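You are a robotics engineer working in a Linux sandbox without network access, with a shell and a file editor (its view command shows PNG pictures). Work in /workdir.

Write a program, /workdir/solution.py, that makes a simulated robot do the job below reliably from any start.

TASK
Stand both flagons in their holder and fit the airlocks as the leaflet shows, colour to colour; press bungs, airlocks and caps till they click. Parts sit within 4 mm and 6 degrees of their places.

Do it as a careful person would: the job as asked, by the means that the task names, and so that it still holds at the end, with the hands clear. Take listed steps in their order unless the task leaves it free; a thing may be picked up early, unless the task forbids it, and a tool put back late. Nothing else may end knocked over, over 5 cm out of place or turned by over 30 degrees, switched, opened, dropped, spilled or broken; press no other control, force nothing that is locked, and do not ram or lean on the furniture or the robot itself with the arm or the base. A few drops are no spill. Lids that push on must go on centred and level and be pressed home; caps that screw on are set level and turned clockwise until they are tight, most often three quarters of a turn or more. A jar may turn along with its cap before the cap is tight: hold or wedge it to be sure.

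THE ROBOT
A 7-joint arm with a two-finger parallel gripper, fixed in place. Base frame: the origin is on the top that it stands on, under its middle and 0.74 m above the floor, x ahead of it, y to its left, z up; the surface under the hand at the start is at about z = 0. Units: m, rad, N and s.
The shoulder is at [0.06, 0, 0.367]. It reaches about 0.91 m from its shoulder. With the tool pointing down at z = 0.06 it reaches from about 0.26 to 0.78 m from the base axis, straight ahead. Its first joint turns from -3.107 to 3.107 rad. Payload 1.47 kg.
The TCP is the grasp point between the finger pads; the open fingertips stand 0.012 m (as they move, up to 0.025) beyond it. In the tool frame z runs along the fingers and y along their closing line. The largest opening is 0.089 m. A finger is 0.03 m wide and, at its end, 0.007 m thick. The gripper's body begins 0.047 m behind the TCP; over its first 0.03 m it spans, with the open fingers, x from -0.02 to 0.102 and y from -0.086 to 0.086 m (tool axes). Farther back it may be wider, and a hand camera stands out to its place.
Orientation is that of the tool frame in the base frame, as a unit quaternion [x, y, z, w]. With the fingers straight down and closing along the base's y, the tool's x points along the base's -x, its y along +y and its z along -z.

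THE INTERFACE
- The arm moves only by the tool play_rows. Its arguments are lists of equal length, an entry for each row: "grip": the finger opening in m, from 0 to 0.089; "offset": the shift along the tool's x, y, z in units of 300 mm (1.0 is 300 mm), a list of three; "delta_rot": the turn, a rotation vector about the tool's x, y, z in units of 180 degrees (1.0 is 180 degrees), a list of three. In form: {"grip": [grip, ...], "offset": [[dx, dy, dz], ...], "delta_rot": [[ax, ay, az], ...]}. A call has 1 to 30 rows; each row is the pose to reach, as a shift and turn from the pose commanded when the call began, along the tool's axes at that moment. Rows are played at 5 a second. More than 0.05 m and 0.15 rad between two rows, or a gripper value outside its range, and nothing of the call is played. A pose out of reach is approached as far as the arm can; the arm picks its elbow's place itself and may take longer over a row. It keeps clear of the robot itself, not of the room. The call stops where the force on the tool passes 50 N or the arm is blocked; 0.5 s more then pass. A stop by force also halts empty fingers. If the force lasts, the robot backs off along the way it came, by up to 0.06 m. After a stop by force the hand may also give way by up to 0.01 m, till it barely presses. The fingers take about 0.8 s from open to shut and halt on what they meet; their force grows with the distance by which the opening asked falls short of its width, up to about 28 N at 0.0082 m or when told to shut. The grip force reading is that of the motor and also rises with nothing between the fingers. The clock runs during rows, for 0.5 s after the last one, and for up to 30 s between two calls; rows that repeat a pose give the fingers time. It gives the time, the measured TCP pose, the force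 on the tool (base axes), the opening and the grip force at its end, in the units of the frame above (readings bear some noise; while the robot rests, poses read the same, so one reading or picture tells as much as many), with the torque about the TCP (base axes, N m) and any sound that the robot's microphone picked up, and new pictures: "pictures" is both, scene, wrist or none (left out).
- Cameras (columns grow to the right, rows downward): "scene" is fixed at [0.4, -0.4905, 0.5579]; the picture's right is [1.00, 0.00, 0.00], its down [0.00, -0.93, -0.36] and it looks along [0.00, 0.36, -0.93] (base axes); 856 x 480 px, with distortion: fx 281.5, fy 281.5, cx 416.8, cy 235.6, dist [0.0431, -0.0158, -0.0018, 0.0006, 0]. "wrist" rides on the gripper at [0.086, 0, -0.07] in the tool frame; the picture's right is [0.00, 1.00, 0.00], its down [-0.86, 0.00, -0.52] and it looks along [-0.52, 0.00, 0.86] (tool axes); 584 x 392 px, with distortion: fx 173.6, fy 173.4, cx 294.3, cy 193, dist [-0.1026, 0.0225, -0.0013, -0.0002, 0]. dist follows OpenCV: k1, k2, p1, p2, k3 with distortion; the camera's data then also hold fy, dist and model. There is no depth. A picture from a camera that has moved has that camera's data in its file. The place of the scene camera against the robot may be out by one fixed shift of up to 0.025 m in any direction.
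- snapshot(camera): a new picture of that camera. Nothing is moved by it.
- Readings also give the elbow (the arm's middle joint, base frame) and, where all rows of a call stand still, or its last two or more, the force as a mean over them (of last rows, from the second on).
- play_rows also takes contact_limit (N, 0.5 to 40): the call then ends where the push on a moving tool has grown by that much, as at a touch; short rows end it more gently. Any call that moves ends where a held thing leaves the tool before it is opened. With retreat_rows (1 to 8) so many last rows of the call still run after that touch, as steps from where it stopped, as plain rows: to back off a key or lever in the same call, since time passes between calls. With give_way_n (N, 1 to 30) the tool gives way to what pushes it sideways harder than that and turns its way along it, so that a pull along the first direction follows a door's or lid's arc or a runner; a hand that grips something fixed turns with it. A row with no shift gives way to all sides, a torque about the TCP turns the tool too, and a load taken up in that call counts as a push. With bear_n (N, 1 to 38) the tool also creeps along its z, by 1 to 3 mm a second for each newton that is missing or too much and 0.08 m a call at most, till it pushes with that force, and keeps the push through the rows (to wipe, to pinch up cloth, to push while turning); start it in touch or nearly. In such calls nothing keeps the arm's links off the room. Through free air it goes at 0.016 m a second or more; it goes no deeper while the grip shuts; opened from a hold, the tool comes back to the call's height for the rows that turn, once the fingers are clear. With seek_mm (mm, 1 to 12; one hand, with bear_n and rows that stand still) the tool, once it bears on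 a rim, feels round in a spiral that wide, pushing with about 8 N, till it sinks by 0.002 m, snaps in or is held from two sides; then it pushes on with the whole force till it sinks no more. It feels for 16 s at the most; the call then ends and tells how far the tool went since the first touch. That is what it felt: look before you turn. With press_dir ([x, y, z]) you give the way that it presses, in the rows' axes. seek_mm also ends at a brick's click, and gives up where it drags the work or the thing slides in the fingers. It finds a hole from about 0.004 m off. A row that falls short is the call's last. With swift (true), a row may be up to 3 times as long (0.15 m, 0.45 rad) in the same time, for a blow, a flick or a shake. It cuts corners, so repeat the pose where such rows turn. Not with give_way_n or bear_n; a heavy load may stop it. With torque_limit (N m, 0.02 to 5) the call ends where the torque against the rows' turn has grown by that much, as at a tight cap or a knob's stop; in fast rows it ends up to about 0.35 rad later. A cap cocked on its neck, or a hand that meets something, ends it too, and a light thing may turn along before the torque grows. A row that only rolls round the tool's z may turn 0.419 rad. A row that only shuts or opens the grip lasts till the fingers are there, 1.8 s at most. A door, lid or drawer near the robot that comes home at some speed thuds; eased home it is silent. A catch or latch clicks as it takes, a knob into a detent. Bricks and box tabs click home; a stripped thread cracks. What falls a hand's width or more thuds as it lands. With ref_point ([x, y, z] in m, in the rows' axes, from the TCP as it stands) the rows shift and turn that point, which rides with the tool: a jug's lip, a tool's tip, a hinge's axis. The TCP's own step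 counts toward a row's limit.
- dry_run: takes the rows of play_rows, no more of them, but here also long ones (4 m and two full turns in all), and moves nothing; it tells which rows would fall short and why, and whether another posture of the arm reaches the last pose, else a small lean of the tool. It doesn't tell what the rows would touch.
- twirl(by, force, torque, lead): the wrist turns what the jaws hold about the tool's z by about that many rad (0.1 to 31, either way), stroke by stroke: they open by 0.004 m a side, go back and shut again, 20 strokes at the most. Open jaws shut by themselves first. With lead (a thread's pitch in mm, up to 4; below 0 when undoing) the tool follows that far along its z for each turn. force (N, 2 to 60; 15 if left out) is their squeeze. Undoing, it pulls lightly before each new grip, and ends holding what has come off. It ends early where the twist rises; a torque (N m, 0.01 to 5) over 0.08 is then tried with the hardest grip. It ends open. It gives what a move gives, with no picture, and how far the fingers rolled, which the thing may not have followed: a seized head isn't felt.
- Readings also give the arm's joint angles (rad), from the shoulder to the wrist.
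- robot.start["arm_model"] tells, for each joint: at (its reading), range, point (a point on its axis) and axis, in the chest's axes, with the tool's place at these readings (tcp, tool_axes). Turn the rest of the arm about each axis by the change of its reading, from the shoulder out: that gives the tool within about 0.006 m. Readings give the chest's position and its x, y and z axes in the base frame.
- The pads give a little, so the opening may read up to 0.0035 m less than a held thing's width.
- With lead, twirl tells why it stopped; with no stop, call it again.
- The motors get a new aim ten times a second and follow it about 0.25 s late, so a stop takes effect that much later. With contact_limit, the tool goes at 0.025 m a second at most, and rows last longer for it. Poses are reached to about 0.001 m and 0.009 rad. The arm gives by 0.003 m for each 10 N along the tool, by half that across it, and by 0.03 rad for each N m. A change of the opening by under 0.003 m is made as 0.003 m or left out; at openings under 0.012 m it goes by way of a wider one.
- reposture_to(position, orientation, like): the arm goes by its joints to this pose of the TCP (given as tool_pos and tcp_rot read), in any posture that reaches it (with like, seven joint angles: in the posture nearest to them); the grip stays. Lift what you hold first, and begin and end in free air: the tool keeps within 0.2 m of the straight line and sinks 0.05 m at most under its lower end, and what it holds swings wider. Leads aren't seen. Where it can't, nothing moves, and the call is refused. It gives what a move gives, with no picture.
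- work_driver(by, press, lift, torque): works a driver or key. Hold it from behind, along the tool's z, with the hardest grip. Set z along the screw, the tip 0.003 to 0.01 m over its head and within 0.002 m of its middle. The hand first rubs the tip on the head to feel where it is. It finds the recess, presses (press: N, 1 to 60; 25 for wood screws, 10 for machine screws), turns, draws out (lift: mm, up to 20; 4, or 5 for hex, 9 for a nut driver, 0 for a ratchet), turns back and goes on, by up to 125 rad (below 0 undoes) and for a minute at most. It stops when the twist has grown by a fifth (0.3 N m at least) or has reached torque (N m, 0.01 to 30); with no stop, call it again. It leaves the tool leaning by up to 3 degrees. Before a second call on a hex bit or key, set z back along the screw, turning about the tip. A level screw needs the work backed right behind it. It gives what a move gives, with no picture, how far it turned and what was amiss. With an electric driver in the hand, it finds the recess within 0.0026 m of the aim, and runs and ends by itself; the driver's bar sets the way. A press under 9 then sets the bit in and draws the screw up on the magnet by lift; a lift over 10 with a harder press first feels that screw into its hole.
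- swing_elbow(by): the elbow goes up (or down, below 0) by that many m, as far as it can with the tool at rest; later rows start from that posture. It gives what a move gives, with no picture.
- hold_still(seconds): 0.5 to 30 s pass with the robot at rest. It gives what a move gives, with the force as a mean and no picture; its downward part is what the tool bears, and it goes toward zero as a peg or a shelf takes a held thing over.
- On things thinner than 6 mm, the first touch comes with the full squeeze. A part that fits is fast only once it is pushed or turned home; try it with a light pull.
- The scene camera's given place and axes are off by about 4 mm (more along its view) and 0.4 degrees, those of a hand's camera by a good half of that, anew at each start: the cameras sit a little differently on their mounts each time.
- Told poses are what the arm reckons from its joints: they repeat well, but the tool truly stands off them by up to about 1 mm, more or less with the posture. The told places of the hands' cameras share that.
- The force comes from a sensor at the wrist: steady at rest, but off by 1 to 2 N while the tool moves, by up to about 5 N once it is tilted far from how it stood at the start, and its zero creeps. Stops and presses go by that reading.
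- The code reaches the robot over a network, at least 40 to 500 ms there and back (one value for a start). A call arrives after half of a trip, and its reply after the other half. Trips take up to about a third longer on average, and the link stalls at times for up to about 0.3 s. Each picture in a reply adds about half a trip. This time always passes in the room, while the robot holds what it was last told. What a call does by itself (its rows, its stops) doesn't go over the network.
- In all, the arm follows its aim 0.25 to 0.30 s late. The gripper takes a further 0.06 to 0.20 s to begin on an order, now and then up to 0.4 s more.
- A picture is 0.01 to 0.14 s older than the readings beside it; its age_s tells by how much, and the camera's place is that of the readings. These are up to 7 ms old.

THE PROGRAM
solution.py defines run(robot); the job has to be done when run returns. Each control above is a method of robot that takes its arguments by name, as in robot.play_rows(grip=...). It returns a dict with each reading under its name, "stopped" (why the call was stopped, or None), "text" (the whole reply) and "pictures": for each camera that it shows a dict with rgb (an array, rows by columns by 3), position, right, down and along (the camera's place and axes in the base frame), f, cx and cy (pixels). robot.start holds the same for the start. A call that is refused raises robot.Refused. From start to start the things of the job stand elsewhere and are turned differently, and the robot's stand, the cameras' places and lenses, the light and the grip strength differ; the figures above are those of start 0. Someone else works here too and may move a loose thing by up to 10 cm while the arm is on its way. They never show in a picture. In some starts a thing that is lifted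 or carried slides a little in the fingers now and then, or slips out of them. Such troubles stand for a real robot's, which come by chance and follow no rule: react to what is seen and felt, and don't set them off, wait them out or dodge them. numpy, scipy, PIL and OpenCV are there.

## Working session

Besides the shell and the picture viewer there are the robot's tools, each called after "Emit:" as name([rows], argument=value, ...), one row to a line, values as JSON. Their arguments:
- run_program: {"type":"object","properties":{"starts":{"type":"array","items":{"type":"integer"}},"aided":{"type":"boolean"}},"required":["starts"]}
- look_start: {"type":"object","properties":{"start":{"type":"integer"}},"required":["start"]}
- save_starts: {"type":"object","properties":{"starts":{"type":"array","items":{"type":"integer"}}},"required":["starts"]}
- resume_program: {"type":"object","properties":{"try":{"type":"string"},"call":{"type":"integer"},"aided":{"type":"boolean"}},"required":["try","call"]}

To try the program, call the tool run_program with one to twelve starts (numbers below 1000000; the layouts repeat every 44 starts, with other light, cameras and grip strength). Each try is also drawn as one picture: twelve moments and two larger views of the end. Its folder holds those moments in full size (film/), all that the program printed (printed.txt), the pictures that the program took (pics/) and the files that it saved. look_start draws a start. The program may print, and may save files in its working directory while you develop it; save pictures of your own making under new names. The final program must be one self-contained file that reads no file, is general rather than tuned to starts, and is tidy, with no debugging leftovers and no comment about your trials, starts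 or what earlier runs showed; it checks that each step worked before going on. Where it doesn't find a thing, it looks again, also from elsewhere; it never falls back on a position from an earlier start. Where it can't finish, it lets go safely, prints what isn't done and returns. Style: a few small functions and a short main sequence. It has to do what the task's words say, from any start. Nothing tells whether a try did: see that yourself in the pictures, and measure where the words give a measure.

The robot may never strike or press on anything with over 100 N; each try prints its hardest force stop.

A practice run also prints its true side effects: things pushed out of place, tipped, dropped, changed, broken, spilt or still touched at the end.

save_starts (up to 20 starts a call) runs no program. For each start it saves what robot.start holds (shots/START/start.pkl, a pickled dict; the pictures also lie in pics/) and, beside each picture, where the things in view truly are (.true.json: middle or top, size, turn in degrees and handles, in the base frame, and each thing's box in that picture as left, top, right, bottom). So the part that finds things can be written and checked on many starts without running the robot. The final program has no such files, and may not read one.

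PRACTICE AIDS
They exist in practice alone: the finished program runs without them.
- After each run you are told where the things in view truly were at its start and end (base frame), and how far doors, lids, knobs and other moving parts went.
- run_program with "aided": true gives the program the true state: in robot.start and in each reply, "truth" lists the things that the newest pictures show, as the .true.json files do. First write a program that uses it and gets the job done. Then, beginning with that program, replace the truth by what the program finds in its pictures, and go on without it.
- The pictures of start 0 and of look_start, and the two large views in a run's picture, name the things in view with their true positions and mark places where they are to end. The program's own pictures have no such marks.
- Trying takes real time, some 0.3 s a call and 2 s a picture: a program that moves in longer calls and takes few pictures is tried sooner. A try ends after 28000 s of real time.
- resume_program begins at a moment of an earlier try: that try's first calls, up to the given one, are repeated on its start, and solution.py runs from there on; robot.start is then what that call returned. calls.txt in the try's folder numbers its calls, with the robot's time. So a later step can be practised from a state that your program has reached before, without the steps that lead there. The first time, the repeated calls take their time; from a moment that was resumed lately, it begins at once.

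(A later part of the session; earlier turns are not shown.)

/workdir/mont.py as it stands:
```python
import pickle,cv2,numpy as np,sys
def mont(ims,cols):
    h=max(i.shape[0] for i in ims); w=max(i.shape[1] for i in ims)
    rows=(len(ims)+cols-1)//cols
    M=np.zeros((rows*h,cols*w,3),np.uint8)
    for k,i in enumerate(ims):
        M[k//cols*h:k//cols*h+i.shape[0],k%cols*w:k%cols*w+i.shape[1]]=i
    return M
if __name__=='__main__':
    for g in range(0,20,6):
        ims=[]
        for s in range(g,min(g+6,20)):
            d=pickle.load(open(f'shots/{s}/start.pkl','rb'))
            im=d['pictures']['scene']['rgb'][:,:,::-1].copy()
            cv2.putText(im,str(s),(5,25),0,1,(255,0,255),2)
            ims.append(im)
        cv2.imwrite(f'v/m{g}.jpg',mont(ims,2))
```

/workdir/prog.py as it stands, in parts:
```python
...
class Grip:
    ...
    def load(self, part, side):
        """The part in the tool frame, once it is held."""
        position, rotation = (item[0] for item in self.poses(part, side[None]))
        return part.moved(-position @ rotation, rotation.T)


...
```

```bash
cd /workdir && cat src/e_*.py src/f_*.py
```

```text
# ---------------------------------------------------------------- the workplace

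STAND = [Box(np.array([-0.0075, 0.055, 0.08]), np.eye(3), (0.15, 0.18, 0.022)),
         Box(np.array([0.0, 0.0, 0.03]), np.eye(3), (0.13, 0.11, 0.03)), Post(np.array([-0.11, 0.18]), 0.033)]
COLUMN = Box(np.array([0.06, 0.0, 0.25]), np.eye(3), (0.07, 0.07, 0.2))
# Height of each part's foot when it is home, and of the mouth that it has to enter. In the leaflet's order.
SEAT = {"flagon": BOARD, "bung": 0.133, "airlock": 0.140, "bell": 0.180, "cap": 0.206}
MOUTH = {"flagon": 0.031, "bung": 0.147, "airlock": 0.160, "bell": 0.214, "cap": 0.214}


class Cell:
    """What is known of the things on the table, and moves that keep clear of them."""

    def __init__(self, robot):
        self.arm, self.mount = Arm(robot), np.zeros(6)
        self.table = table_hue(robot.start["pictures"]["wrist"])
        self.parts = [Part(kind, colour) for kind in SEAT for colour in COLOURS]
        self.rings, self.furniture, self.done = {}, {}, []
        self.centre = self.frame = self.target = self.held = None
        self.luck, self.setbacks = np.random.default_rng(0), 0

    def spots(self, along, back, step):
        """A grid on the table between bounds counted from the holder: towards the red ring, and towards the leaflet."""
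        return self.centre + lattice(*np.c_[np.transpose([along, back]), (0, 0)], step) @ self.frame.T

    def others(self, part):
        return [other for other in self.parts if other is not part and other.foot is not None]

    def stack(self, colour):
        return [self.rings[colour]] + [part for part in self.done if part.colour == colour]

    def base(self, part):
        """What the part goes into, of what has been put together so far."""
        return [below for below in self.stack(part.colour) if below.kind not in ("bell", part.kind)][-1]

    def seat(self, part):
        """The part where it belongs."""
        return replace(part, foot=self.base(part).top * (1, 1, 0) + UP * SEAT[part.kind], axis=UP)

    def seated(self, part):
        return part.foot is not None and part.axis[2] > 0.994 and np.linalg.norm(part.foot - self.seat(part).foot) < 0.005

    def look(self):
        arm = self.arm
        arm.stay(pictures="wrist")
        picture = dict(arm.reply["pictures"]["wrist"], position=arm.position + arm.rotation @ CAMERA)
        view = View(picture, self.table, self.mount)
        view.shown[int(view.picture["cy"]) + 100:] = 0
        return view.without([arm.position + block @ arm.rotation.T for block in finger_blocks(arm.gap)])

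    def clearance(self, joints, gaps, load=None, ignore=(), extra=(), skim=False):
        """For each posture: the least room left round the arm, the hand and a load given in the tool frame.

        With skim, the fingers and the load only have to stay above the table."""
        position, rotation, places, _ = self.arm.forward(joints)
        near = np.vstack([block for gap in gaps for block in finger_blocks(gap)] + (load.hoops() if load else []))
        flange, shares = position - 0.2 * rotation[:, :, 2], np.linspace(0, 1, 5)[:, None]
        links = [first[:, None] + shares * (second - first)[:, None]
                 for first, second in ((flange, places[:, 6]), (places[:, 6], places[:, 4]), (places[:, 4], places[:, 3]))]
        points = np.concatenate([position[:, None] + np.vstack([near, HAND]) @ rotation.transpose(0, 2, 1), *links], 1)
        girth = np.tile(np.r_[np.zeros(len(near)), np.full(len(HAND), 0.012), np.full(15, 0.07)], (len(joints), 1))
        room = points[..., 2] - girth
        if skim:
            room[:, :len(near)] = np.sign(room[:, :len(near)] - 0.0005)
        for thing in [*STAND, *self.furniture.values(), *self.rings.values(), *self.others(None), *extra]:
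            if thing not in ignore:
                close = np.linalg.norm(points - thing.heart, axis=2) < 0.15 + girth if isinstance(thing, Part) else ...
                room[close] = np.minimum(room[close], thing.distance(points[close]) - girth[close])
        return np.minimum(room.min(1), (COLUMN.distance(points) - girth)[:, :-10].min(1))

    def rate(self, positions, rotations, gaps, heights=(0,), **options):
        """A cost for each pose and those at these heights over it, which grows near obstacles and the joints' limits.

        Returns the joint angles at the last height, and the costs."""
        arm, worst = self.arm, np.zeros(len(positions))
        for height in heights:
            joints, slack = arm.inverse(positions + away(rotations) * height, rotations)
            room, alive = np.zeros(len(joints)), (slack > 0) & np.isfinite(worst)
            if alive.any():
                room[alive] = self.clearance(joints[alive], gaps, skim=True, **options)
            cost = 12 * ramp(room, 0.025, 0) ** 3 + 4 * ramp(slack, 0.6, -0.1) ** 2
            worst = np.maximum(worst, np.where(room > 0.001, cost, np.inf))
        return joints, worst + 0.2 * abs(joints - arm.joints).max(1) + 0.8 * self.setbacks * self.luck.random(len(worst))

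    def waypoints(self, goal):
        """The present posture, the goal, and clear ones to pass through: over those two, or high with the hand down."""
        arm, ends = self.arm, np.array([self.arm.joints, goal])
        end, rise, out = (np.array(values) for values in zip(*product((0, 1), (0.05, 0.12, 0.2, 0.3), (0, 0.08, -0.08))))
        positions, rotations = arm.forward(ends[end])[:2]
        raised, slack = arm.inverse(positions + np.outer(rise, UP) + unit(positions * (1, 1, 0)) * out[:, None],
                                    rotations, ends[end])
        high = [(first, 0.2, 0, elbow, 0, np.pi - 0.2 - elbow, last)
                for first, elbow, last in product(np.linspace(*ends[:, 0], 3), (1.8, 1.3), ends[:, 6])]
        between = np.vstack([raised[slack > 0], high])
        return np.vstack([ends, between[self.clearance(between, [arm.gap], self.held) > 0.015]])

    def risk(self, first, second):
        """A cost for going straight between two postures, which grows near obstacles and where a flagon is tilted."""
        span = np.linalg.norm((second - first) * LEVERS)
        travelled = np.linspace(0, span, int(span / 0.012) + 3)
        line = first + np.outer(travelled / (span + 1e-9), second - first)
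        room, ups = self.clearance(line, [self.arm.gap], self.held), self.arm.forward(line)[1][:, 2]
        if room.min() < min(0.004, room[0], room[-1]) - 0.002 or ups[:, 2].max() > max(0.1, *ups[[0, -1], 2]) + 0.05:
            return np.inf
        wanted = np.minimum(np.minimum(room[0] + 0.2 * travelled, room[-1] + 0.2 * (span - travelled)), 0.03)
        tilts = np.arccos(np.clip(ups @ self.held.axis, -1, 1)) if self.held and self.held.kind == "flagon" else np.zeros(2)
        excess = np.maximum([(wanted - room).max(), 0.03 - room[-1], tilts.max() - tilts[[0, -1]].max() - 0.15], 0)
        return excess @ (80, 10, 4)

    def route(self, goal):
        """Postures on the cheapest way from here to the goal, in short steps, or none if there is no way."""
        nodes, checked = self.waypoints(goal), set()
        costs = np.linalg.norm((nodes[:, None] - nodes) * LEVERS, axis=2) + 0.1
        while True:
            following, path = dijkstra(costs, indices=1, return_predecessors=True)[1], [0]
            while path[-1] not in (1, -9999):
                path.append(following[path[-1]])
            if path[-1] != 1:
                return []
            if checked >= set(pairwise(path)):
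                break
            for first, second in set(pairwise(path)) - checked:
                costs[second, first] += self.risk(nodes[first], nodes[second])
                checked.add((first, second))
        return [step for first, second in pairwise(nodes[path])
                for step in np.linspace(first, second, int(np.max(abs(second - first) / STRIDES)) + 2)[1:]]

    def travel(self, joints, cost):
        """Go to the cheapest of these postures that the arm can get to, and tell which one that is."""
        for index in np.argsort(cost)[:min(6, np.isfinite(cost).sum())]:
            if (way := self.route(joints[index])) and all(self.arm.reposture(step) for step in way):
                return index
        raise Trouble("there is no clear way for the arm")

    def look_at(self, target, distance, side, lean=0.0):
        """Take a picture of the target, from about this distance and this side, and with about this lean of the hand."""
        sides, leans, stretches = (np.array(values) for values in zip(*product(
            around(16), (0, 0.3, -0.25, 0.6), (1, 1.3))))
        across = np.cross(-UP, sides)
        rotations = tool_frames(np.tile(-UP, (len(sides), 1)), across) @ turn(np.outer(-leans, (0, 1, 0)))
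        positions = target - rotations @ CAMERA - rotations @ SIGHT * distance * stretches[:, None]
        joints, cost = self.rate(positions, rotations, [self.arm.gap], load=self.held)
        self.travel(joints, cost + 2 * (1 - sides @ side) + (2 + 8 * lean) * abs(leans - lean) + 4 * (stretches - 1))
        return self.look()

    def set_holder(self, yellow, red):
        self.rings = {"yellow": yellow, "red": red}
        self.centre, along = (yellow.foot + red.foot) / 2 * (1, 1, 0), unit(red.foot - yellow.foot)
        self.frame = np.column_stack([along, np.cross(UP, along), UP])
        self.furniture.update(board=Box(self.centre, self.frame, (0.122, 0.05, BOARD)),
                              wall=Box(self.centre + 0.94 * self.frame[:, 1], self.frame, (2, 0.5, 2)),
                              leaflet=leaflet_box(self.centre + 0.19 * self.frame[:, 1], self.frame, 0.9))


# ---------------------------------------------------------------- finding things

LEANING = turn([-0.45, 0, 0])


def leaflet_box(foot, rotation, half_width):
    return Box(foot + rotation @ LEANING @ (0, 0.05, 0.1), rotation @ LEANING, (half_width, 0.05, 0.205))


def ring_pair(view):
    """The yellow and the red ring, if the picture shows them at the right distance from each other."""
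    spots = lattice((-0.4, -0.8, 0), (0.9, 0.8, 0), 0.005)
    found = [candidates([view], Part("ring", colour), spots, [(UP, BOARD)]) for colour in COLOURS]
    pairs = [(min(likeness([view], ring) for ring in pair), pair) for pair in product(*found)
             if abs(np.linalg.norm(pair[0].foot - pair[1].foot) - RING_SPACING) < 0.012]
    score, pair = max(pairs, key=lambda entry: entry[0], default=(0, None))
    return pair if score > 0.62 else None


def find_holder(cell):
    """Rise clear of everything and find the holder, from higher up or with the fixed camera if need be."""
    arm, fixed = cell.arm, cell.arm.robot.start["pictures"]["scene"]
    for height in (0.38, 0.48, 0.58):
        arm.shift(UP * max(height - arm.position[2], 0), 0.04)
        if pair := ring_pair(cell.look()) or height > 0.4 and ring_pair(View(fixed, table_hue(fixed), np.zeros(6))):
            return cell.set_holder(*pair)
    raise Trouble("the holder is not in sight")


def look_round(cell, sights):
    """Pictures from as many of these sights (target, distance, side) as the arm can get to."""
    views = []
    for sight in sights:
        with suppress(Trouble):
            views.append(cell.look_at(*sight))
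    if len(views) < 2:
        raise Trouble("the arm cannot look round")
    return views


def overview(cell):
    along, back = cell.frame.T[:2]
    return look_round(cell, [(cell.centre + along * shift, distance, side) for shift, distance, side in (
        (0.22, 0.4, back), (0.22, 0.36, -back), (0, 0.3, -back), (-0.22, 0.36, -back),
        (0, 0.36, -along), (-0.22, 0.4, back), (0, 0.3, back), (0, 0.36, along))])


def calibrate(cell, views):
    """Find how the camera sits on its mount, and just where the rings are."""
    rings = list(cell.rings.values())
    for ring in rings:
        polish(views, ring, STANDING)
    if align(views, rings, STANDING, calibrate=True) < 0.3:
        raise Trouble("the rings do not show clearly")
    cell.set_holder(*rings)


def find_leaflets(cell, views):
    """Put the leaflets that are seen in the place of the wide margin kept from them so far."""
    def border(margin):
        return np.vstack([lattice((-0.2, 0, margin), (0.2, 0, margin), 0.04),
                          lattice((margin - 0.21, 0, 0.02), (0.21 - margin, 0, 0.14), 1)]) @ LEANING.T

    spots = cell.spots((-0.85, 0.5), (0.12, 0.34), 0.005)
    spots = spots[showing(views, "white", spots + 0.008 * UP) - showing(views, "white", spots - 0.012 * UP) > 0.4]
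    angles = np.arctan2(cell.frame[1, 0], cell.frame[0, 0]) + np.linspace(-0.24, 0.24, 17)
    for name in ("leaflet", "next leaflet"):
        score, foot, rotation = best_pose(views, [("white", True, border(0.007)), ("white", False, border(-0.007))],
                                          spots, angles)
        if score > 0.7:
            cell.furniture[name] = leaflet_box(foot, rotation, 0.215)
            spots = spots[np.linalg.norm(spots - foot, axis=1) > 0.42]


def find_clutter(cell, views):
    """Note the wooden block, and whatever else lies pale on the table and is no part."""
    spots = cell.spots((-0.6, 0.5), (-0.3, 0.25), 0.005)
    holes = np.array([[-0.038, 0, 0], [0.038, 0, 0]])
    top = lattice((-0.058, -0.016, 0), (0.058, 0.016, 0), 0.04)
    tops = spots[showing(views, "wood", spots + 0.034 * UP) > 0.35] + 0.034 * UP
    score, middle, rotation = best_pose(views, [("dark", True, holes), ("wood", True, top),
                                                ("wood", False, top * (1.4, 2.2, 1))], tops, np.arange(0, np.pi, 0.1))
    if score > 0.6:
        cell.furniture["block"] = Box(middle * (1, 1, 0), rotation, (0.066, 0.024, 0.034))
    pale = spots[showing(views, "white", spots + 0.012 * UP) > 0.5] + 0.012 * UP
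    for part in cell.others(None):
        pale = pale[part.distance(pale) > 0.018]
    cell.furniture["clutter"] = Clutter(pale)


def stances(kind):
    """Groups of ways in which such a part may rest, each as axis and floor. The usual ones come first."""
    lying = [(axis, floor) for axis in around(16) for floor in (0, 0.014, 0.03)]
    if kind == "airlock":
        return [lying + [(UP, 0.013)], [(UP, 0), (-UP, 0), (-UP, BOARD)]]
    on_end = [[(axis, floor) for floor in (0, BOARD, 0.034)] for axis in (UP, -UP)]
    askew = [(unit(side + UP * slope), 0) for side in around(12) for slope in {"bung": [0.46], "cap": [2.5]}.get(kind, [])]
    return [[(UP, 0)], lying, *on_end] + [askew] * bool(askew)


def locate(cell, part, views, spots, thorough=False):
    """Set the part's pose to the best one that the pictures show over these spots, and tell if there is one."""
    others, best = cell.others(part), 1
    views = [view.without([np.vstack(other.hoops()) for other in others]) for view in views]
    for rank, group in enumerate(stances(part.kind)):
        guesses = [guess for guess in candidates(views, part, spots, group, 10)
                   if all(np.linalg.norm(other.heart - guess.heart) > 0.02 for other in others)]
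        for count, guess in enumerate(guesses):
            if count > 2 and best > 1:
                break
            score = refine(views, guess) * (0.9 if rank else 1)
            if score > best:
                best, part.foot = score, guess.foot
                part.axis = guess.axis if abs(guess.axis[2]) < 0.995 else UP * np.sign(guess.axis[2])
        if best > 1 and not thorough:
            break
    return best > 1


def take_stock(cell, views):
    """Find the loose parts that aren't where they were, the big ones first."""
    loose = sorted(set(cell.parts) - set(cell.done), key=lambda part: (-len(BANDS[part.kind]), part.kind, part.colour))
    for part in loose:
        if part.foot is not None and likeness(views, part) < 0.6:
            part.foot = None
    for part in loose:
        if part.foot is None:
            locate(cell, part, views, cell.spots((-0.7, 0.55), (-0.36, 0.28), 0.006))


def survey(cell):
    find_holder(cell)
    views = overview(cell)
    calibrate(cell, views)
    find_leaflets(cell, views)
    take_stock(cell, views)
    find_clutter(cell, views)


def shows_seated(cell, part, views):
    """Tell if the pictures show the part on its seat, and note just where."""
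    seen = replace(cell.seat(part), kind="neck" if part.kind == "flagon" else part.kind)
    if part.kind == "bell":
        shows = lightness(views, seen, seen.length, 0.0065) > lightness(views, seen, 0.034, 0.0155) + 0.02
    else:
        shows = align(views, [seen], STANDING) > 0.25
    part.foot, part.axis = seen.foot, UP
    return shows and cell.seated(part)


def find_on_stack(cell, part):
    """Look whether the part sits on its stack, if only askew."""
    seat = cell.seat(part)
    views = look_round(cell, [(seat.heart, 0.17 + seat.length, side) for side in around(3)])
    if part.kind in ("flagon", "bell") and shows_seated(cell, part, views):
        return True
    guesses = [replace(seat, foot=seat.at(rise)) for rise in (0, 0.006, 0.012)]
    scores = [refine(views, guess, FREE, roam=False) for guess in guesses]
    part.foot, part.axis = guesses[np.argmax(scores)].foot, guesses[np.argmax(scores)].axis
    return shows_seated(cell, part, views) if cell.seated(part) else max(scores) > 1


def examine(cell, part, views):
    """Settle from close by how the part rests, and which end is which."""
    spot = part.heart * (1, 1, 0)
    sides = unit(part.axis * (1, 1, 0)) * [[1], [-1]] if part.lies else around(3)
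    with suppress(Trouble):
        close = look_round(cell, [(part.heart, 0.14 + part.length, side, 0.6) for side in sides])
        locate(cell, part, views + close, spot + lattice((-0.03, -0.03, 0), (0.03, 0.03, 0), 0.003), thorough=True)
        if part.kind in ("bell", "cap") and hollowness(close, part) > hollowness(close, part.reversed()):
            part.foot, part.axis = part.top, -part.axis


def search(cell, part):
    """Look for the part on its stack or round where it was last, then all over the table."""
    views, last = [], None if part.foot is None else part.heart
    due = part is cell.parts[len(cell.done)]
    if due and (last is None or np.linalg.norm(last - cell.seat(part).heart) < 0.1) and find_on_stack(cell, part):
        return
    part.foot = None
    if last is not None:
        views = look_round(cell, [(last * (1, 1, 0), 0.3, side) for side in around(3)])
        locate(cell, part, views, last + lattice((-0.18, -0.18, 0), (0.18, 0.18, 0), 0.005), thorough=True)
    if part.foot is None:
        views += overview(cell)
        take_stock(cell, views)
    if part.foot is None:
        raise Trouble(f"the {part} is not in sight")
    if part.kind not in ("flagon", "airlock"):
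        examine(cell, part, views)
```

```bash
cd /workdir && cat src/g_*.py src/z_*.py src/dev.py
```

```text
# ---------------------------------------------------------------- taking and putting

# Where the pads may sit on each part: from height, to height, and the width there. The spare holds only move it.
HOLDS = {"flagon": [(0.108, 0.135, 0.040)], "bung": [(0.016, 0.027, 0.037)], "cap": [(0.002, 0.011, 0.041)],
         "airlock": [(0.040, 0.074, 0.034), (0.054, 0.074, 0.034)], "bell": [(0.024, 0.032, 0.022)]}
SPARE_HOLDS = {"bell": [(0.006, 0.026, 0.022)], "airlock": [(-0.004, 0.031, 0.014), (0.025, 0.074, 0.034)]}
BELLY = 0.035, 0.085, 0.072
HOVER = 0.09


@dataclass
class Grip:
    """A way to hold a part: where, how far the hand leans off its axis, which way round, and how wide it opens."""
    low: float
    width: float
    lean: float
    inset: float
    flip: int
    play: float
    manner: str = "from the top"

    def poses(self, part, sides):
        """Tool positions and rotations for a hand that comes from each of these sides."""
        sides = unit(sides - np.outer(sides @ part.axis, part.axis))
        if self.manner == "by both ends":
            return (part.at(self.low) + sides * (fingertip(self.width) - self.inset),
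                    tool_frames(-sides, np.tile(self.flip * part.axis, (len(sides), 1))))
        if self.manner == "from the foot":
            part = part.reversed()
        pointing = -part.axis * np.cos(self.lean) - sides * np.sin(self.lean)
        edge = sides * np.cos(self.lean) - part.axis * np.sin(self.lean)
        tips = part.at(self.low) - sides * self.inset - edge * 0.015
        return tips - pointing * fingertip(self.width), tool_frames(pointing, self.flip * np.cross(part.axis, sides))

    def load(self, part, side):
        """The part in the tool frame, once it is held."""
        position, rotation = (item[0] for item in self.poses(part, side[None]))
        return part.moved(-position @ rotation, rotation.T)


def grips(part, goal):
    """The grips that suit both the part's pose and its goal, each with a cost."""
    holds = HOLDS[part.kind] + SPARE_HOLDS.get(part.kind, []) * goal.lies
    if part.kind == "flagon" and part.lies:
        holds = [BELLY]
    if part.stands:
        leans = (52, 45, 60, 75, 90) if goal.lies else (0, 15, 30, 45)
    elif not part.lies:
        leans = (128, 135, 120) * goal.lies
    elif goal.lies:
        leans = (90, 75, 105, 60, 120, 45, 135)
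        for flip in (1, -1) if part.kind == "airlock" else ():
            yield 5, Grip(part.length / 2, part.length, 0, 0.007, flip, WIDE - part.length, "by both ends")
    else:
        leans = (60, 75, 90) if part.kind == "flagon" else (60, 45, 75, 90)
    for (rank, (low, high, width)), (order, lean) in product(enumerate(holds), enumerate(np.radians(leans))):
        if low < 0 and not (part.lies and order == 0):
            continue
        manner = "from the foot" if lean > 1.6 else "from the top"
        if lean > 1.6:
            low, high, lean = max(part.length - high, 0.002), part.length - low, np.pi - lean
        inset = 0.015 * (lean * 4 / np.pi - 1)
        if part.lies or goal.lies:
            inset = min(inset, width / 2 - 0.003 - 0.03 * np.cos(lean))
        if low + max(-inset, 0) * np.tan(lean) < high - 0.003:
            for flip, play in product((1, -1) if lean else (1,), (0.022, 0.010)):
                yield rank + order + 2 * (play < 0.02), Grip(low, width, lean, inset, flip, min(play, WIDE - width), manner)


def placings(load, goal):
    """Tool positions and rotations that bring the load to the goal, from every side that suits the goal."""
    first = swing(load.axis, goal.axis + 1e-9)
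    if goal.lies:
        rotations = np.stack([basis(goal.axis, UP).T @ basis(load.axis, -UP)])
    else:
        rotations = turn(np.outer(np.arange(24) * np.pi / 12, goal.axis)) @ first
    return goal.foot - rotations @ load.foot, rotations


def rate_placings(cell, load, goals, gaps, **options):
    poses = [placings(load, goal) for goal in goals]
    positions, rotations = (np.concatenate(items) for items in zip(*poses))
    return cell.rate(positions, rotations, gaps, **options)


def choose_grip(cell, part, goals, gone=(), extra=()):
    """The best grip for taking the part to one of the goals, the sides it may come from, and postures over them."""
    rolls = np.array([0, 0.2, -0.2, 0.4, -0.4, 0.6, -0.6, 0.85, -0.85])
    sides = unit(UP + np.outer(rolls, np.cross(UP, part.axis))) if part.lies else around(24)
    best, least = None, np.inf
    for bias, grip in sorted(grips(part, goals[0]), key=lambda entry: entry[0]):
        if bias + 1 >= least:
            break
        gaps = [grip.width, grip.width + grip.play]
        joints, cost = cell.rate(*grip.poses(part, sides), gaps, (0, 0.03, HOVER), ignore=[part, *gone], extra=extra)
        cost += 5 * abs(rolls) if part.lies else 0
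        if bias + cost.min() < least:
            total = bias + cost.min() + rate_placings(cell, grip.load(part, sides[0]), goals, gaps[:1], heights=(0, 0.05),
                                                      ignore=[part, *gone, *cell.stack(part.colour)])[1].min()
            if total < least:
                best, least = (grip, sides, joints, cost), total
    return best


def close_in(cell, part, grip, side):
    """Come down on the part in stages, checking each time where it is."""
    arm = cell.arm
    for height in (0.035, 0):
        others = [np.vstack(other.hoops()) for other in cell.others(part) if other.top[2] > part.heart[2] + 0.04]
        views, guesses = [cell.look().without(others)], [replace(part), replace(part)]
        scores = [refine(views, guess, LYING if part.lies else STANDING, roam) for guess, roam in zip(guesses, (False, True))]
        seen, score = guesses[np.argmax(scores)], max(scores)
        if np.linalg.norm(seen.heart - part.heart) > (0.012 if score > 1 else 0.003 if score > 0.35 else -1):
            raise Trouble(f"the {part} is not where it was")
        part.foot, part.axis = seen.foot, seen.axis
        position, rotation = (item[0] for item in grip.poses(part, side[None]))
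        if arm.shift(position + away(rotation) * height - arm.position, 0.005, rotation @ arm.rotation.T, contact_limit=6):
            raise Trouble(f"the fingers met something by the {part}")


def pick(cell, part, goals):
    """Take the part in a grip that lets it be put at one of the goals."""
    arm, choice, cell.target = cell.arm, choose_grip(cell, part, goals), part
    if not choice:
        raise Trouble(f"there is no room to take the {part}")
    grip, sides, joints, cost = choice
    arm.grip(grip.width + grip.play)
    side = sides[cell.travel(joints, cost)]
    close_in(cell, part, grip, side)
    arm.grip(0)
    if not -0.007 < arm.gap - grip.width < 0.003:
        arm.grip(grip.width + grip.play)
        raise Trouble(f"the fingers did not close on the {part}")
    cell.held, part.foot, arm.clicked = grip.load(part, side), None, False
    if stopped := arm.shift(away(arm.rotation) * 0.05, 0.01):
        raise Trouble(f"the {part} did not come up ({stopped})")


def load_pose(cell):
    return cell.held.moved(cell.arm.position, cell.arm.rotation)


def sight_mouth(cell, view):
    """Correct by sight the place of what the load goes into."""
    base = cell.base(cell.held)
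    seen = replace(base)
    if (cell.held.kind != "airlock" and align([view.without([np.vstack(load_pose(cell).hoops())])], [seen], STANDING) > 0.25
            and np.linalg.norm(seen.foot - base.foot) < 0.004):
        base.foot = seen.foot


def sight_load(cell, view):
    """Check by sight whether the part has slid down in the fingers."""
    arm, load = cell.arm, load_pose(cell)
    guesses = [replace(load, foot=load.foot - UP * slide) for slide in (0, 0.005, 0.01)]
    shares = [align([view], [guess], (FIXED, FIXED, 0.005, FIXED, FIXED, FIXED)) for guess in guesses]
    if max(shares) > 0.25:
        cell.held = guesses[np.argmax(shares + np.array([0.08, 0, 0]))].moved(-arm.position @ arm.rotation, arm.rotation.T)


def bring(cell, foot, axis, **options):
    """Move the load's foot to this point, and turn it onto this axis."""
    arm, load = cell.arm, load_pose(cell)
    rotation = swing(load.axis, axis)
    return arm.shift(foot - rotation @ (load.foot - arm.position) - arm.position, 0.004, rotation, **options)


def release(cell):
    """Let go of the part where it is, and draw the hand up clear of it."""
    arm, part, load = cell.arm, cell.target, load_pose(cell)
    arm.grip(arm.gap + 0.004)
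    arm.grip(arm.opening + 0.010)
    part.foot, part.axis, cell.held = load.foot, load.axis, None
    lowest = (arm.position + np.vstack(finger_blocks(arm.gap)) @ arm.rotation.T)[:, 2].min()
    arm.shift(UP * max(np.vstack(load.hoops())[:, 2].max() + 0.015 - lowest, 0.05), 0.01)


def free_places(cell, part, near):
    """Groups of poses for the part on a bare stretch of table within easy reach: standing if it can, and lying."""
    spots = cell.spots((-0.4, 0.4), (-0.18, 0.16), 0.02)
    things = [*STAND, *cell.furniture.values(), *cell.others(part)]
    room = np.min([thing.distance(spots + 0.015 * UP) for thing in things]
                  + [np.linalg.norm(spots - ring.foot, axis=1) - 0.08 for ring in cell.rings.values()], 0)
    cost = (10 * ramp(room, 0.11, 0) + 10 * ramp(abs(np.linalg.norm(spots, axis=1) - 0.48), 0.12, 0.3)
            + 3 * np.linalg.norm(spots - near, axis=1) + cell.setbacks * cell.luck.random(len(spots)))
    return [[replace(part, foot=spots[cost.argmin()] - axis * (1, 1, 0) * part.length / 2 + UP * resting(part.kind, axis),
                     axis=axis) for axis in axes] for axes in [[UP]] * (part.kind != "airlock") + [around(12)]]


def put_down(cell):
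    """Set the held part down on a bare stretch of table, turned so that it can be taken from there to its seat."""
    arm, part, choices = cell.arm, cell.target, []
    for goals in free_places(cell, part, arm.position):
        joints, cost = rate_placings(cell, cell.held, goals, [arm.gap + 0.014], heights=(0, 0.06))
        if np.isfinite(cost).any():
            choices.append((joints, cost + [5 * goal.lies + 30 * (not choose_grip(cell, goal, [cell.seat(part)]))
                                            for goal in goals]))
    if not choices:
        raise Trouble(f"there is no room to put the {part} down")
    cell.travel(*(np.concatenate(items) for items in zip(*choices)))
    arm.shift(-UP * 0.07, 0.002, contact_limit=3)
    release(cell)


def let_in(cell, part):
    """Lower the load into its mouth. Where it catches on the rim, lean on it lightly, then feel round for the way in."""
    arm, rise = cell.arm, MOUTH[part.kind] - SEAT[part.kind]
    depth = HOLDS["bell"][0][0] if part.kind == "bell" else rise + 0.001
    inside = MOUTH[part.kind] - depth * (0.75 if part.kind == "bell" else 0.5)
    arm.shift(-UP * (depth + 0.004), 0.0005, contact_limit=3 if part.kind == "flagon" else 2)
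    for feeling in () if part.kind == "bell" else ({}, {"seek_mm": 2}, {"seek_mm": 6}):
        if load_pose(cell).foot[2] > inside and arm.gap > EMPTY:
            arm.stay(10, bear_n=3, press_dir=(-UP @ arm.rotation).tolist(), **feeling)
    if load_pose(cell).foot[2] > inside:
        raise Trouble(f"the {part} did not go in")


def insert(cell, part):
    """Carry the held part over its mouth, line it up by sight, and let it in."""
    arm, rise = cell.arm, MOUTH[part.kind] - SEAT[part.kind]
    cell.travel(*rate_placings(cell, cell.held, [cell.seat(part)], [arm.gap + 0.014], heights=(0, rise + 0.035),
                               ignore=cell.stack(part.colour)))
    view = cell.look()
    sight_load(cell, view)
    sight_mouth(cell, view)
    if bring(cell, cell.seat(part).at(rise + 0.004), UP, contact_limit=5):
        raise Trouble(f"the {part} met something on its way in")
    let_in(cell, part)
    release(cell)


def inspect(cell, part):
    if not shows_seated(cell, part, [cell.look()]):
        raise Trouble(f"the {part} does not sit in its place")


def press(cell, part):
    """Push on the part's top with the fingertips till it clicks, holding the hand against the arm's outward give."""
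    arm, gap = cell.arm, 0.022
    options = list(product([Grip(part.length, gap, lean, -0.015 * (not lean), 1, 0) for lean in (0, 0.3)], around(24)[:, None]))
    poses = [np.concatenate(items) for items in zip(*(grip.poses(cell.seat(part), side) for grip, side in options))]
    joints, cost = cell.rate(*poses, [gap, arm.gap], (0, 0.04), ignore=cell.stack(part.colour) + [part])
    grip, side = options[cell.travel(joints, cost + [30 * grip.lean for grip, _ in options])]
    inspect(cell, part)
    arm.grip(gap)
    aim = grip.poses(part, side)[0][0]
    arm.shift(aim + UP * 0.006 - arm.position, 0.008, contact_limit=6)
    arm.stay(2)
    rest, push, asked = arm.force[2], 0, np.zeros(3)
    while not arm.clicked and push < 46 and arm.position[2] > aim[2] - 0.005:
        down = UP + 0.3 * unit(aim * (1, 1, 0)) * (push > 2)
        step = 0.7 * (aim - arm.position) * (1, 1, 0) - down * (0.0025 if push < 35 else 0.0015)
        asked += step
        if arm.shift(step, 0.001):
            break
        push = arm.force[2] - rest
    arm.shift(-asked, 0.002)
    arm.shift(UP * 0.04, 0.01)
    if not arm.clicked:
        raise Trouble(f"the {part} did not click")


# ---------------------------------------------------------------- the job

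def set_aside(cell, part):
    """Move the part, or first a neighbour that hems it in, to a bare stretch of table."""
    near = sorted((other for other in cell.others(part) if other not in cell.done and other.distance(part.heart) < 0.12),
                  key=lambda other: other.distance(part.heart))
    own = free_places(cell, part, part.heart)
    for count, mover in enumerate([part, *near]):
        if any(choose_grip(cell, part, goals, near[:count]) for goals in own):
            for goals in free_places(cell, mover, mover.heart):
                if choose_grip(cell, mover, goals):
                    pick(cell, mover, goals)
                    put_down(cell)
                    return search(cell, mover)
    raise Trouble(f"there is no room to take the {part}")


def make_room(cell, part):
    """Move the part aside if it is in the flagons' way, or could not be taken once they stand."""
    towers = [replace(ring, kind="tower") for ring in cell.rings.values()]
    if part.foot is None:
        search(cell, part)
    for _ in range(3):
        if (np.linalg.norm(part.heart - cell.centre) > 0.25
                or choose_grip(cell, part, [cell.seat(part)], cell.parts[:cell.parts.index(part)], towers)):
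            return
        set_aside(cell, part)


def fetch(cell, part):
    """Take the part in a grip that lets it be fitted, moving it or its neighbours first if need be."""
    if part.foot is None:
        search(cell, part)
    for _ in range(3):
        if choose_grip(cell, part, [cell.seat(part)]):
            break
        set_aside(cell, part)
    pick(cell, part, [cell.seat(part)])


def fit(cell, part):
    cell.target = part
    if not cell.seated(part):
        fetch(cell, part)
        insert(cell, part)
    if part.kind in ("bung", "airlock", "cap") and not cell.arm.clicked:
        press(cell, part)
    inspect(cell, part)
    cell.done.append(part)


def let_go(cell):
    """Empty the hand gently, and draw it up."""
    arm = cell.arm
    arm.shift(away(arm.rotation) * 0.05, 0.01)
    if cell.held and arm.gap > EMPTY:
        put_down(cell)
    elif cell.held:
        release(cell)


def persist(cell, step, *parts):
    """Carry out the step. After a setback, let go, find the part in question, and try again."""
    for cell.setbacks in range(8):
        try:
            if cell.setbacks:
                let_go(cell)
                if cell.target not in [None, *cell.done]:
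                    search(cell, cell.target)
            return step(cell, *parts)
        except (Trouble, cell.arm.robot.Refused) as trouble:
            print(f"Setback: {trouble}.")
    raise Trouble("too many setbacks")


def run(robot):
    cell = Cell(robot)
    try:
        persist(cell, survey)
        for part in cell.parts[2:]:
            persist(cell, make_room, part)
        for part in cell.parts:
            persist(cell, fit, part)
        print("Both flagons stand in the holder with their airlocks fitted.")
    except Trouble as trouble:
        print(f"Stopped after {trouble}. Not done:", ", ".join(str(part) for part in cell.parts if part not in cell.done))
    with suppress(Trouble, robot.Refused):
        let_go(cell)


import pickle as _pk, time as _tm, sys as _sys
np.set_printoptions(precision=1,suppress=True,linewidth=200)
_LOG=[]; _TR=[]; _S={}
def _tags(n=3,skip=2):
    f=_sys._getframe(skip); tag=[]
    while f and len(tag)<n:
        if not f.f_code.co_name.startswith(('_','<')): tag.append(f.f_code.co_name)
        f=f.f_back
    return tag
def _say(*a): _TR.append(' '.join(str(x) for x in a))
def _truth(r):
    t=r.get('truth') or []; return t.get('things',t) if isinstance(t,dict) else t
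_LEN=dict(flagon=.135,bung=.027,airlock=.074,bell=.032,cap=.011)
def _err(p):
    X=[x for x in _S.get('truth',[]) if x['name'].split()[-1]==p.kind and (p.kind=='bell' or (x['name'][0]=='r')==(p.colour=='red'))]
    if not X: return ''
    c=p.at(_LEN[p.kind]/2); x=min(X,key=lambda x:np.linalg.norm(c-x['centre'])); return f"err {(c-x['centre'])*1e3} truetilt {x['tilt']}"
_look=Cell.look
def _look2(self):
    v=_look(self); r=self.arm.reply; _S['truth']=_truth(r); _S['cell']=self
    ok,png=cv2.imencode('.png',v.picture['rgb'],[cv2.IMWRITE_PNG_COMPRESSION,1])
    _say('LOOK',len(_LOG),*_tags(2))
    _LOG.append(dict(pic={k:x for k,x in v.picture.items() if k!='rgb'},png=png,p=self.arm.position,R=self.arm.rotation,gap=self.arm.gap,q=self.arm.joints,truth=r.get('truth'),t=r['time_s'],mount=self.mount.copy(),table=self.table,tag=_tags(),
        held=self.held and dict(vars(self.held)),parts=[{k:copy(x) for k,x in vars(p).items()} for p in self.parts],done=[self.parts.index(p) for p in self.done],centre=self.centre,frame=self.frame,furniture=dict(self.furniture) and {k:dict(vars(x)) for k,x in self.furniture.items()}))
    return v
Cell.look=_look2
_call=Arm.call
def _call2(self,control,**k):
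    _S['n']=_S.get('n',0)+1
    try: s=_call(self,control,**k)
    except self.robot.Refused as e:
        _say(' ',_S['n'],*_tags(3),'REFUSED',str(e)[:60],np.round(k.get('like',0),2).tolist(),np.round(self.joints,2).tolist()); raise
    if 'pictures' not in k:
        extra=[l for l in self.reply['text'].splitlines() if any(w in l for w in ('heard','went since','sank','short'))]
        _say(' ',_S['n'],*_tags(2),'p',self.position*1e3,'F',self.force,'gap %.1f'%(self.gap*1e3),s or '',*extra,*([np.round(self.joints,2).tolist()] if 'like' in k else []))
    return s
Arm.call=_call2
def _wrap(name,show):
    f=globals()[name]
    def _g(*a,**k):
        try: r=f(*a,**k)
        except Trouble as t:
            _say('!!',name,t); raise
        m=show(r,*a)
        if m: _say(name,m)
        return r
    globals()[name]=_g
_wrap('refine',lambda r,views,p,*a: (len(views)<5 or r>1) and f'{p} n{len(views)} {r:.1f} foot {p.foot*1e3} tilt {np.degrees(np.arccos(np.clip(p.axis[2],-1,1))):.1f} {_err(p)}')
_wrap('choose_grip',lambda r,cell,p,*a: f'{p} '+(f'lean {np.degrees(r[0].lean):.0f} flip {r[0].flip} low {r[0].low} play {r[0].play} cost {r[3].min():.1f}' if r else 'none'))
_wrap('sight_load',lambda r,cell,*a: f'{load_pose(cell).foot*1e3} {load_pose(cell).axis*57.3} {_err(load_pose(cell))}')
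for _n in ('pick','insert','press'): _wrap(_n,lambda r,cell,p,*a: f'{p} ok')
for _n in ('inspect','search'): _wrap(_n,lambda r,cell,p,*a: f'{p} ok {p.foot*1e3} {p.axis} {_err(p)}')
_wrap('align',lambda r,views,P,*a: _tags(1,3)[0] in ('shows_seated','sight_mouth','find_on_stack') and f'{P[0]} {r:.2f} {P[0].foot*1e3}')
_wrap('put_down',lambda r,cell: 'ok')
_wrap('fit',lambda *a: None)
_wrap('hollowness',lambda r,*a: '%.2f'%r)
_wrap('lightness',lambda r,*a: _tags(1,3)[0]=='shows_seated' and '%.2f'%r)
_wrap('sight_mouth',lambda r,cell,*a: f'{cell.base(cell.held).foot*1e3} {_err(cell.base(cell.held)) if cell.held.kind!="flagon" else ""}')
_run=run
def run(robot):
    _LOG.clear(); _TR.clear(); _S.clear(); t=_tm.time(); c=_tm.process_time()
    try: _run(robot)
    finally:
        _say('real %.0f cpu %.0f'%(_tm.time()-t,_tm.process_time()-c))
        _pk.dump(_LOG,open('log.pkl','wb')); open('trace.txt','w').write('\n'.join(_TR)+'\n')
```

```bash
cd /workdir && cat t_why.py logs.py ed.py sm.py; timeout 300 python3 t_why.py 28 21 -1 5 | tail -40
```

```text
from logs import *
import time,sys
def why(cell,p,grip,side):
    P,R=grip.poses(p,side[None]); o=[]
    for h in (0,.03,.09):
        q,sl=cell.arm.inverse(P+away(R)*h,R)
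        if sl[0]<=0: return f'IK h{h} {sl[0]:.2f}'
        allt={**{f'stand{i}':b for i,b in enumerate(STAND)},**cell.furniture,**{'ring'+k:v for k,v in cell.rings.items()},**{str(x):x for x in cell.others(p)}}
        g=[grip.width,grip.width+grip.play]
        base=cell.clearance(q,g,ignore=list(allt.values())+[p],skim=True)[0]
        if base<.002: o.append(f'table/col {base*1e3:.0f}')
        for n,t in allt.items():
            r=cell.clearance(q,g,ignore=[x for x in allt.values() if x is not t]+[p],skim=True)[0]
            if r<min(.002,base): o.append(f'{n} {r*1e3:.0f}')
        if o: break
    return ', '.join(o) or 'ok'
if __name__=='__main__':
    run,s,i,k=map(int,sys.argv[1:5]); cell,L=cell_at(run,s,i); p=cell.parts[k]; print(p,p.foot,p.axis,cell.centre)
    for G in [[cell.seat(p)]]+free_places(cell,p,p.heart):
        print('goal',G[0].foot,G[0].axis)
        for b,g in grips(p,G[0]):
            if (g.play<.02) and g.flip==1: print('    %.0f low %.0f %s'%(np.degrees(g.lean),g.low*1e3,g.manner[-4:]),why(cell,p,g,UP if p.lies else around(8)[0]))
import pickle,glob,cv2,numpy as np
import prog
from prog import *
from mont import mont
np.set_printoptions(precision=3,suppress=True,linewidth=200)
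def load(run,start):
    return pickle.load(open(f'runs/{run:03d}_start{start}/log.pkl','rb'))
def starts(run): return sorted(int(f.split('start')[1].split('/')[0]) for f in glob.glob(f'runs/{run:03d}_start*/log.pkl'))
def view(d,mount=None):
    v=View(dict(d['pic'],rgb=cv2.imdecode(d['png'],1)),d['table'],d['mount'] if mount is None else mount)
    v=v.without([d['p']+b@d['R'].T for b in finger_blocks(d['gap'])]); v.shown[int(v.picture['cy'])+100:]=0
    return v
LEN=dict(flagon=.135,bung=.027,airlock=.074,bell=.032,cap=.011)
def truths(L):
    T={}
    for d in L:
        t=d['truth'] or []; t=t.get('things',t) if isinstance(t,dict) else t
        for x in t:
            n=x['name']; k=n.split()[-1]; c='red' if n[0]=='r' else 'yellow'
            T[(k,c if k!='bell' else tuple(x['centre']))]=x
    return T
def true_of(T,p):
    c=p.at(LEN[p.kind]/2); X=[x for (k,col),x in T.items() if k==p.kind and (k=='bell' or col==p.colour)]
    if not X: return None,np.full(3,np.nan)
    x=min(X,key=lambda x:np.linalg.norm(c-x['centre'])); return x,(c-x['centre'])*1e3
def crop(v,parts,c,half=50,S=400,mask=True):
    u,w=v.pixels(c); k=S/(2*half); A=np.array([[k,0,S/2-k*u],[0,k,S/2-k*w]])
    im=v.picture['rgb'].copy()
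    if mask: im[v.shown==0]=im[v.shown==0]//2+np.uint8([0,40,40])
    im=cv2.warpAffine(im,A,(S,S),flags=cv2.INTER_CUBIC)[:,:,::-1].copy()
    for p in parts:
        for x,y in v.pixels(p.foot+outline(p,v.camera()[0])[0]): cv2.circle(im,(int((k*(x-u)+S/2)*16),int((k*(y-w)+S/2)*16)),12,(255,255,0),-1,cv2.LINE_AA,4)
    return im
def rings_of(d):
    return [Part('ring',c,d['centre']+d['frame']@[s*.062,0,.012],UP) for c,s in zip(COLOURS,(-1,1))]
def cell_at(run,s,i):
    from fake import Fake
    L=load(run,s); d=L[i]; r=Fake(s%44); cell=Cell(r); r.arm=cell.arm; cell.table=d['table']; cell.mount=d['mount']
    cell.set_holder(*rings_of(d)); cell.parts=[Part(**p) for p in d['parts']]; cell.done=[cell.parts[k] for k in d['done']]
    for k,x in d['furniture'].items():
        if 'tree' in x: o=Clutter.__new__(Clutter); o.tree=x['tree']
        else: o=Box(**x)
        cell.furniture[k]=o
    cell.held=d['held'] and Part(**d['held'])
    r.r=dict(r.r,tool_pos=d['p'],tcp_rot=Rotation.from_matrix(d['R']).as_quat(),finger_gap=d['gap'],**{'joint angles':d['q']}); cell.arm.reply=r.r
    return cell,L
def sub(f,a,b):
    f='src/'+[x for x in __import__('os').listdir('src') if x.startswith(f+'_') or x==f+'.py'][0]
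    s=open(f).read(); assert s.count(a)==1,(f,a,s.count(a)); open(f,'w').write(s.replace(a,b))
def between(f,a,b,new):
    f='src/'+[x for x in __import__('os').listdir('src') if x.startswith(f+'_') or x==f+'.py'][0]
    s=open(f).read(); i=s.index(a); j=s.index(b,i) if b else len(s); open(f,'w').write(s[:i]+new+s[j:])
"sm.py run [start..]: summary of setbacks and end state"
from logs import *
import sys,re
run=int(sys.argv[1])
for s in map(int,sys.argv[2:]) if sys.argv[2:] else starts(run):
    D=f'runs/{run:03d}_start{s}/'; tr=open(D+'trace.txt').read().splitlines(); L=load(run,s)
    print('==',s,tr[-1],'looks',len(L),'seeks',sum('went since' in l or 'let_in' in l and 'stay' in l for l in tr),'aside',sum(l.startswith('put_down') for l in tr),'snapF',[int(float(re.search(r'F \[.*\s(\S+?)\s*\] gap',l)[1])) for l in tr if 'snap' in l])
    for l in open(D+'printed.txt').read().splitlines():
        if not l.startswith('Both'): print('  ',l[:150])
    T={}
    for d in L:
        for x in d['truth'] or []:
            if x['centre'][2]>.07 and d['centre'] is not None and np.linalg.norm((x['centre']-d['centre'])[:2])<.08 and x['name'].split()[-1] in LEN: T[x['name'].split()[-1],(x['centre']-d['centre'])@d['frame'][:,0]>0]=x
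    for side in (False,True):
        if ('flagon',side) in T: f=np.array(T['flagon',side]['centre']); print('   ',*['%s %.0f/%d/%.0f'%(k[:3],np.linalg.norm((T[k,side]['centre']-f)[:2])*1e3,T[k,side]['tilt'],T[k,side]['centre'][2]*1e3) for k in LEN if (k,side) in T])
red airlock [ 0.036 -0.391  0.016] [-0.004  1.     0.008] [ 0.108 -0.36   0.   ]
goal [ 0.108 -0.298  0.14 ] [0. 0. 1.]
    60 low 40  top IK h0 -0.11
    45 low 40  top IK h0 -0.07
    75 low 40  top IK h0 -0.14
    90 low 40  top IK h0 -0.12
    60 low 54  top IK h0 -0.10
    45 low 54  top IK h0 -0.06
    75 low 54  top IK h0 -0.13
    90 low 54  top IK h0 -0.12
goal [ 0.251 -0.32   0.017] [1. 0. 0.]
    0 low 37 ends block -3
    90 low 40  top IK h0 -0.12
    75 low 40  top IK h0 -0.14
    75 low 2 foot board -8, block -14, ringred -2
    60 low 40  top IK h0 -0.11
    60 low 2 foot board -8, block -15, ringred 2
    45 low 40  top IK h0 -0.07
    45 low 2 foot table/col -4, board -8, block -18
    90 low 54  top IK h0 -0.12
    75 low 54  top IK h0 -0.13
    75 low 2 foot board -8, block -14, ringred -2
    60 low 54  top IK h0 -0.10
    60 low 2 foot board -8, block -15, ringred 2
    45 low 54  top IK h0 -0.06
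    45 low 2 foot table/col -4, board -8, block -18
    90 low -4  top IK h0 -0.12
    90 low 25  top IK h0 -0.12
    75 low 25  top IK h0 -0.15
    75 low 2 foot board -8, block -14, ringred -2
    60 low 25  top IK h0 -0.12
    60 low 2 foot board -8, block -15, ringred 2
    45 low 25  top IK h0 -0.08
    45 low 2 foot table/col -4, board -8, block -18
```

```bash
cd /workdir && cat runs/028_start21/printed.txt | head -30; grep -n "refine red airlock\|search\|choose_grip red air" runs/028_start21/trace.txt | head -30; python3 - <<'E'
import json,glob
for f in glob.glob('shots/21/pics/*scene.true.json'):
    t=json.load(open(f)); t=t.get('things',t) if isinstance(t,dict) else t
    for x in t: print(x['name'],x.get('centre'),x.get('size'),x.get('yaw'),x.get('tilt'))
E
```

```text
Setback: there is no room to take the red airlock.
Setback: there is no room to take the red airlock.
Setback: there is no room to take the red airlock.
Setback: there is no room to take the red airlock.
Setback: there is no room to take the red airlock.
Setback: there is no room to take the red airlock.
Setback: there is no room to take the red airlock.
Setback: there is no room to take the red airlock.
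Stopped after too many setbacks. Not done: yellow flagon, red flagon, yellow bung, red bung, yellow airlock, red airlock, yellow bell, red bell, yellow cap, red cap
32:refine red airlock n8 3.6 foot [  36.5 -390.6   16.2] tilt 89.6 err [ 0.3 -0.6  0.5] truetilt 90
97:search yellow airlock ok [ 284.1 -563.8   17.1] [-1.  0.  0.] err [ 0.1 -0.7  0.8] truetilt 90
99:choose_grip red airlock none
100:choose_grip red airlock none
101:choose_grip red airlock none
118:search yellow airlock ok [ 284.  -564.    17.1] [-1.  0.  0.] err [-0.  -0.8  0.2] truetilt 90
119:choose_grip red airlock none
120:choose_grip red airlock none
121:choose_grip red airlock none
139:search yellow airlock ok [ 284.4 -563.7   17.3] [-1.  0.  0.] err [ 0.4 -0.5  0.4] truetilt 90
140:choose_grip red airlock none
141:choose_grip red airlock none
142:choose_grip red airlock none
162:search yellow airlock ok [ 284.1 -564.    17.2] [-1.  0. -0.] err [ 0.1 -0.9  0.2] truetilt 90
163:choose_grip red airlock none
164:choose_grip red airlock none
165:choose_grip red airlock none
181:search yellow airlock ok [ 284.1 -564.    18.2] [-1.  0. -0.] err [ 0.2 -0.9  0.8] truetilt 90
182:choose_grip red airlock none
183:choose_grip red airlock none
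184:choose_grip red airlock none
199:search yellow airlock ok [ 284.2 -563.8   17.2] [-1.  0. -0.] err [ 0.2 -0.5  0.1] truetilt 90
200:choose_grip red airlock none
201:choose_grip red airlock none
202:choose_grip red airlock none
219:search yellow airlock ok [ 284.1 -564.2   16.4] [-1.  0.  0.] err [ 0.2 -0.9  0.1] truetilt 90
220:choose_grip red airlock none
221:choose_grip red airlock none
222:choose_grip red airlock none
238:search yellow airlock ok [ 284.3 -563.7   17.2] [-1.  0.  0.] err [ 0.3 -0.5  0.4] truetilt 90
flower brew flagon [0.34, -0.165, 0.068] [0.072, 0.072, 0.135] -72.0 0
airlock bell [-0.028, -0.601, 0.016] [0.022, 0.022, 0.032] 79.0 0
root brew flagon [0.069, -0.559, 0.068] [0.072, 0.072, 0.135] 16.0 0
airlock bell [0.215, -0.425, 0.016] [0.022, 0.022, 0.032] 53.0 0
yellow bung [0.021, -0.655, 0.014] [0.037, 0.037, 0.027] -59.0 0
yellow airlock [-0.024, -0.458, 0.017] [0.034, 0.034, 0.074] -39.0 90
yellow airlock cap [0.322, -0.447, 0.006] [0.041, 0.041, 0.011] 3.0 0
red bung [0.242, -0.191, 0.014] [0.037, 0.037, 0.027] -131.0 0
red airlock [0.036, -0.353, 0.016] [0.034, 0.034, 0.074] -180.0 90
red airlock cap [0.016, -0.209, 0.006] [0.041, 0.041, 0.011] -7.0 0
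airlock block [-0.007, -0.351, 0.017] [0.13, 0.045, 0.034] 96.0 0
```

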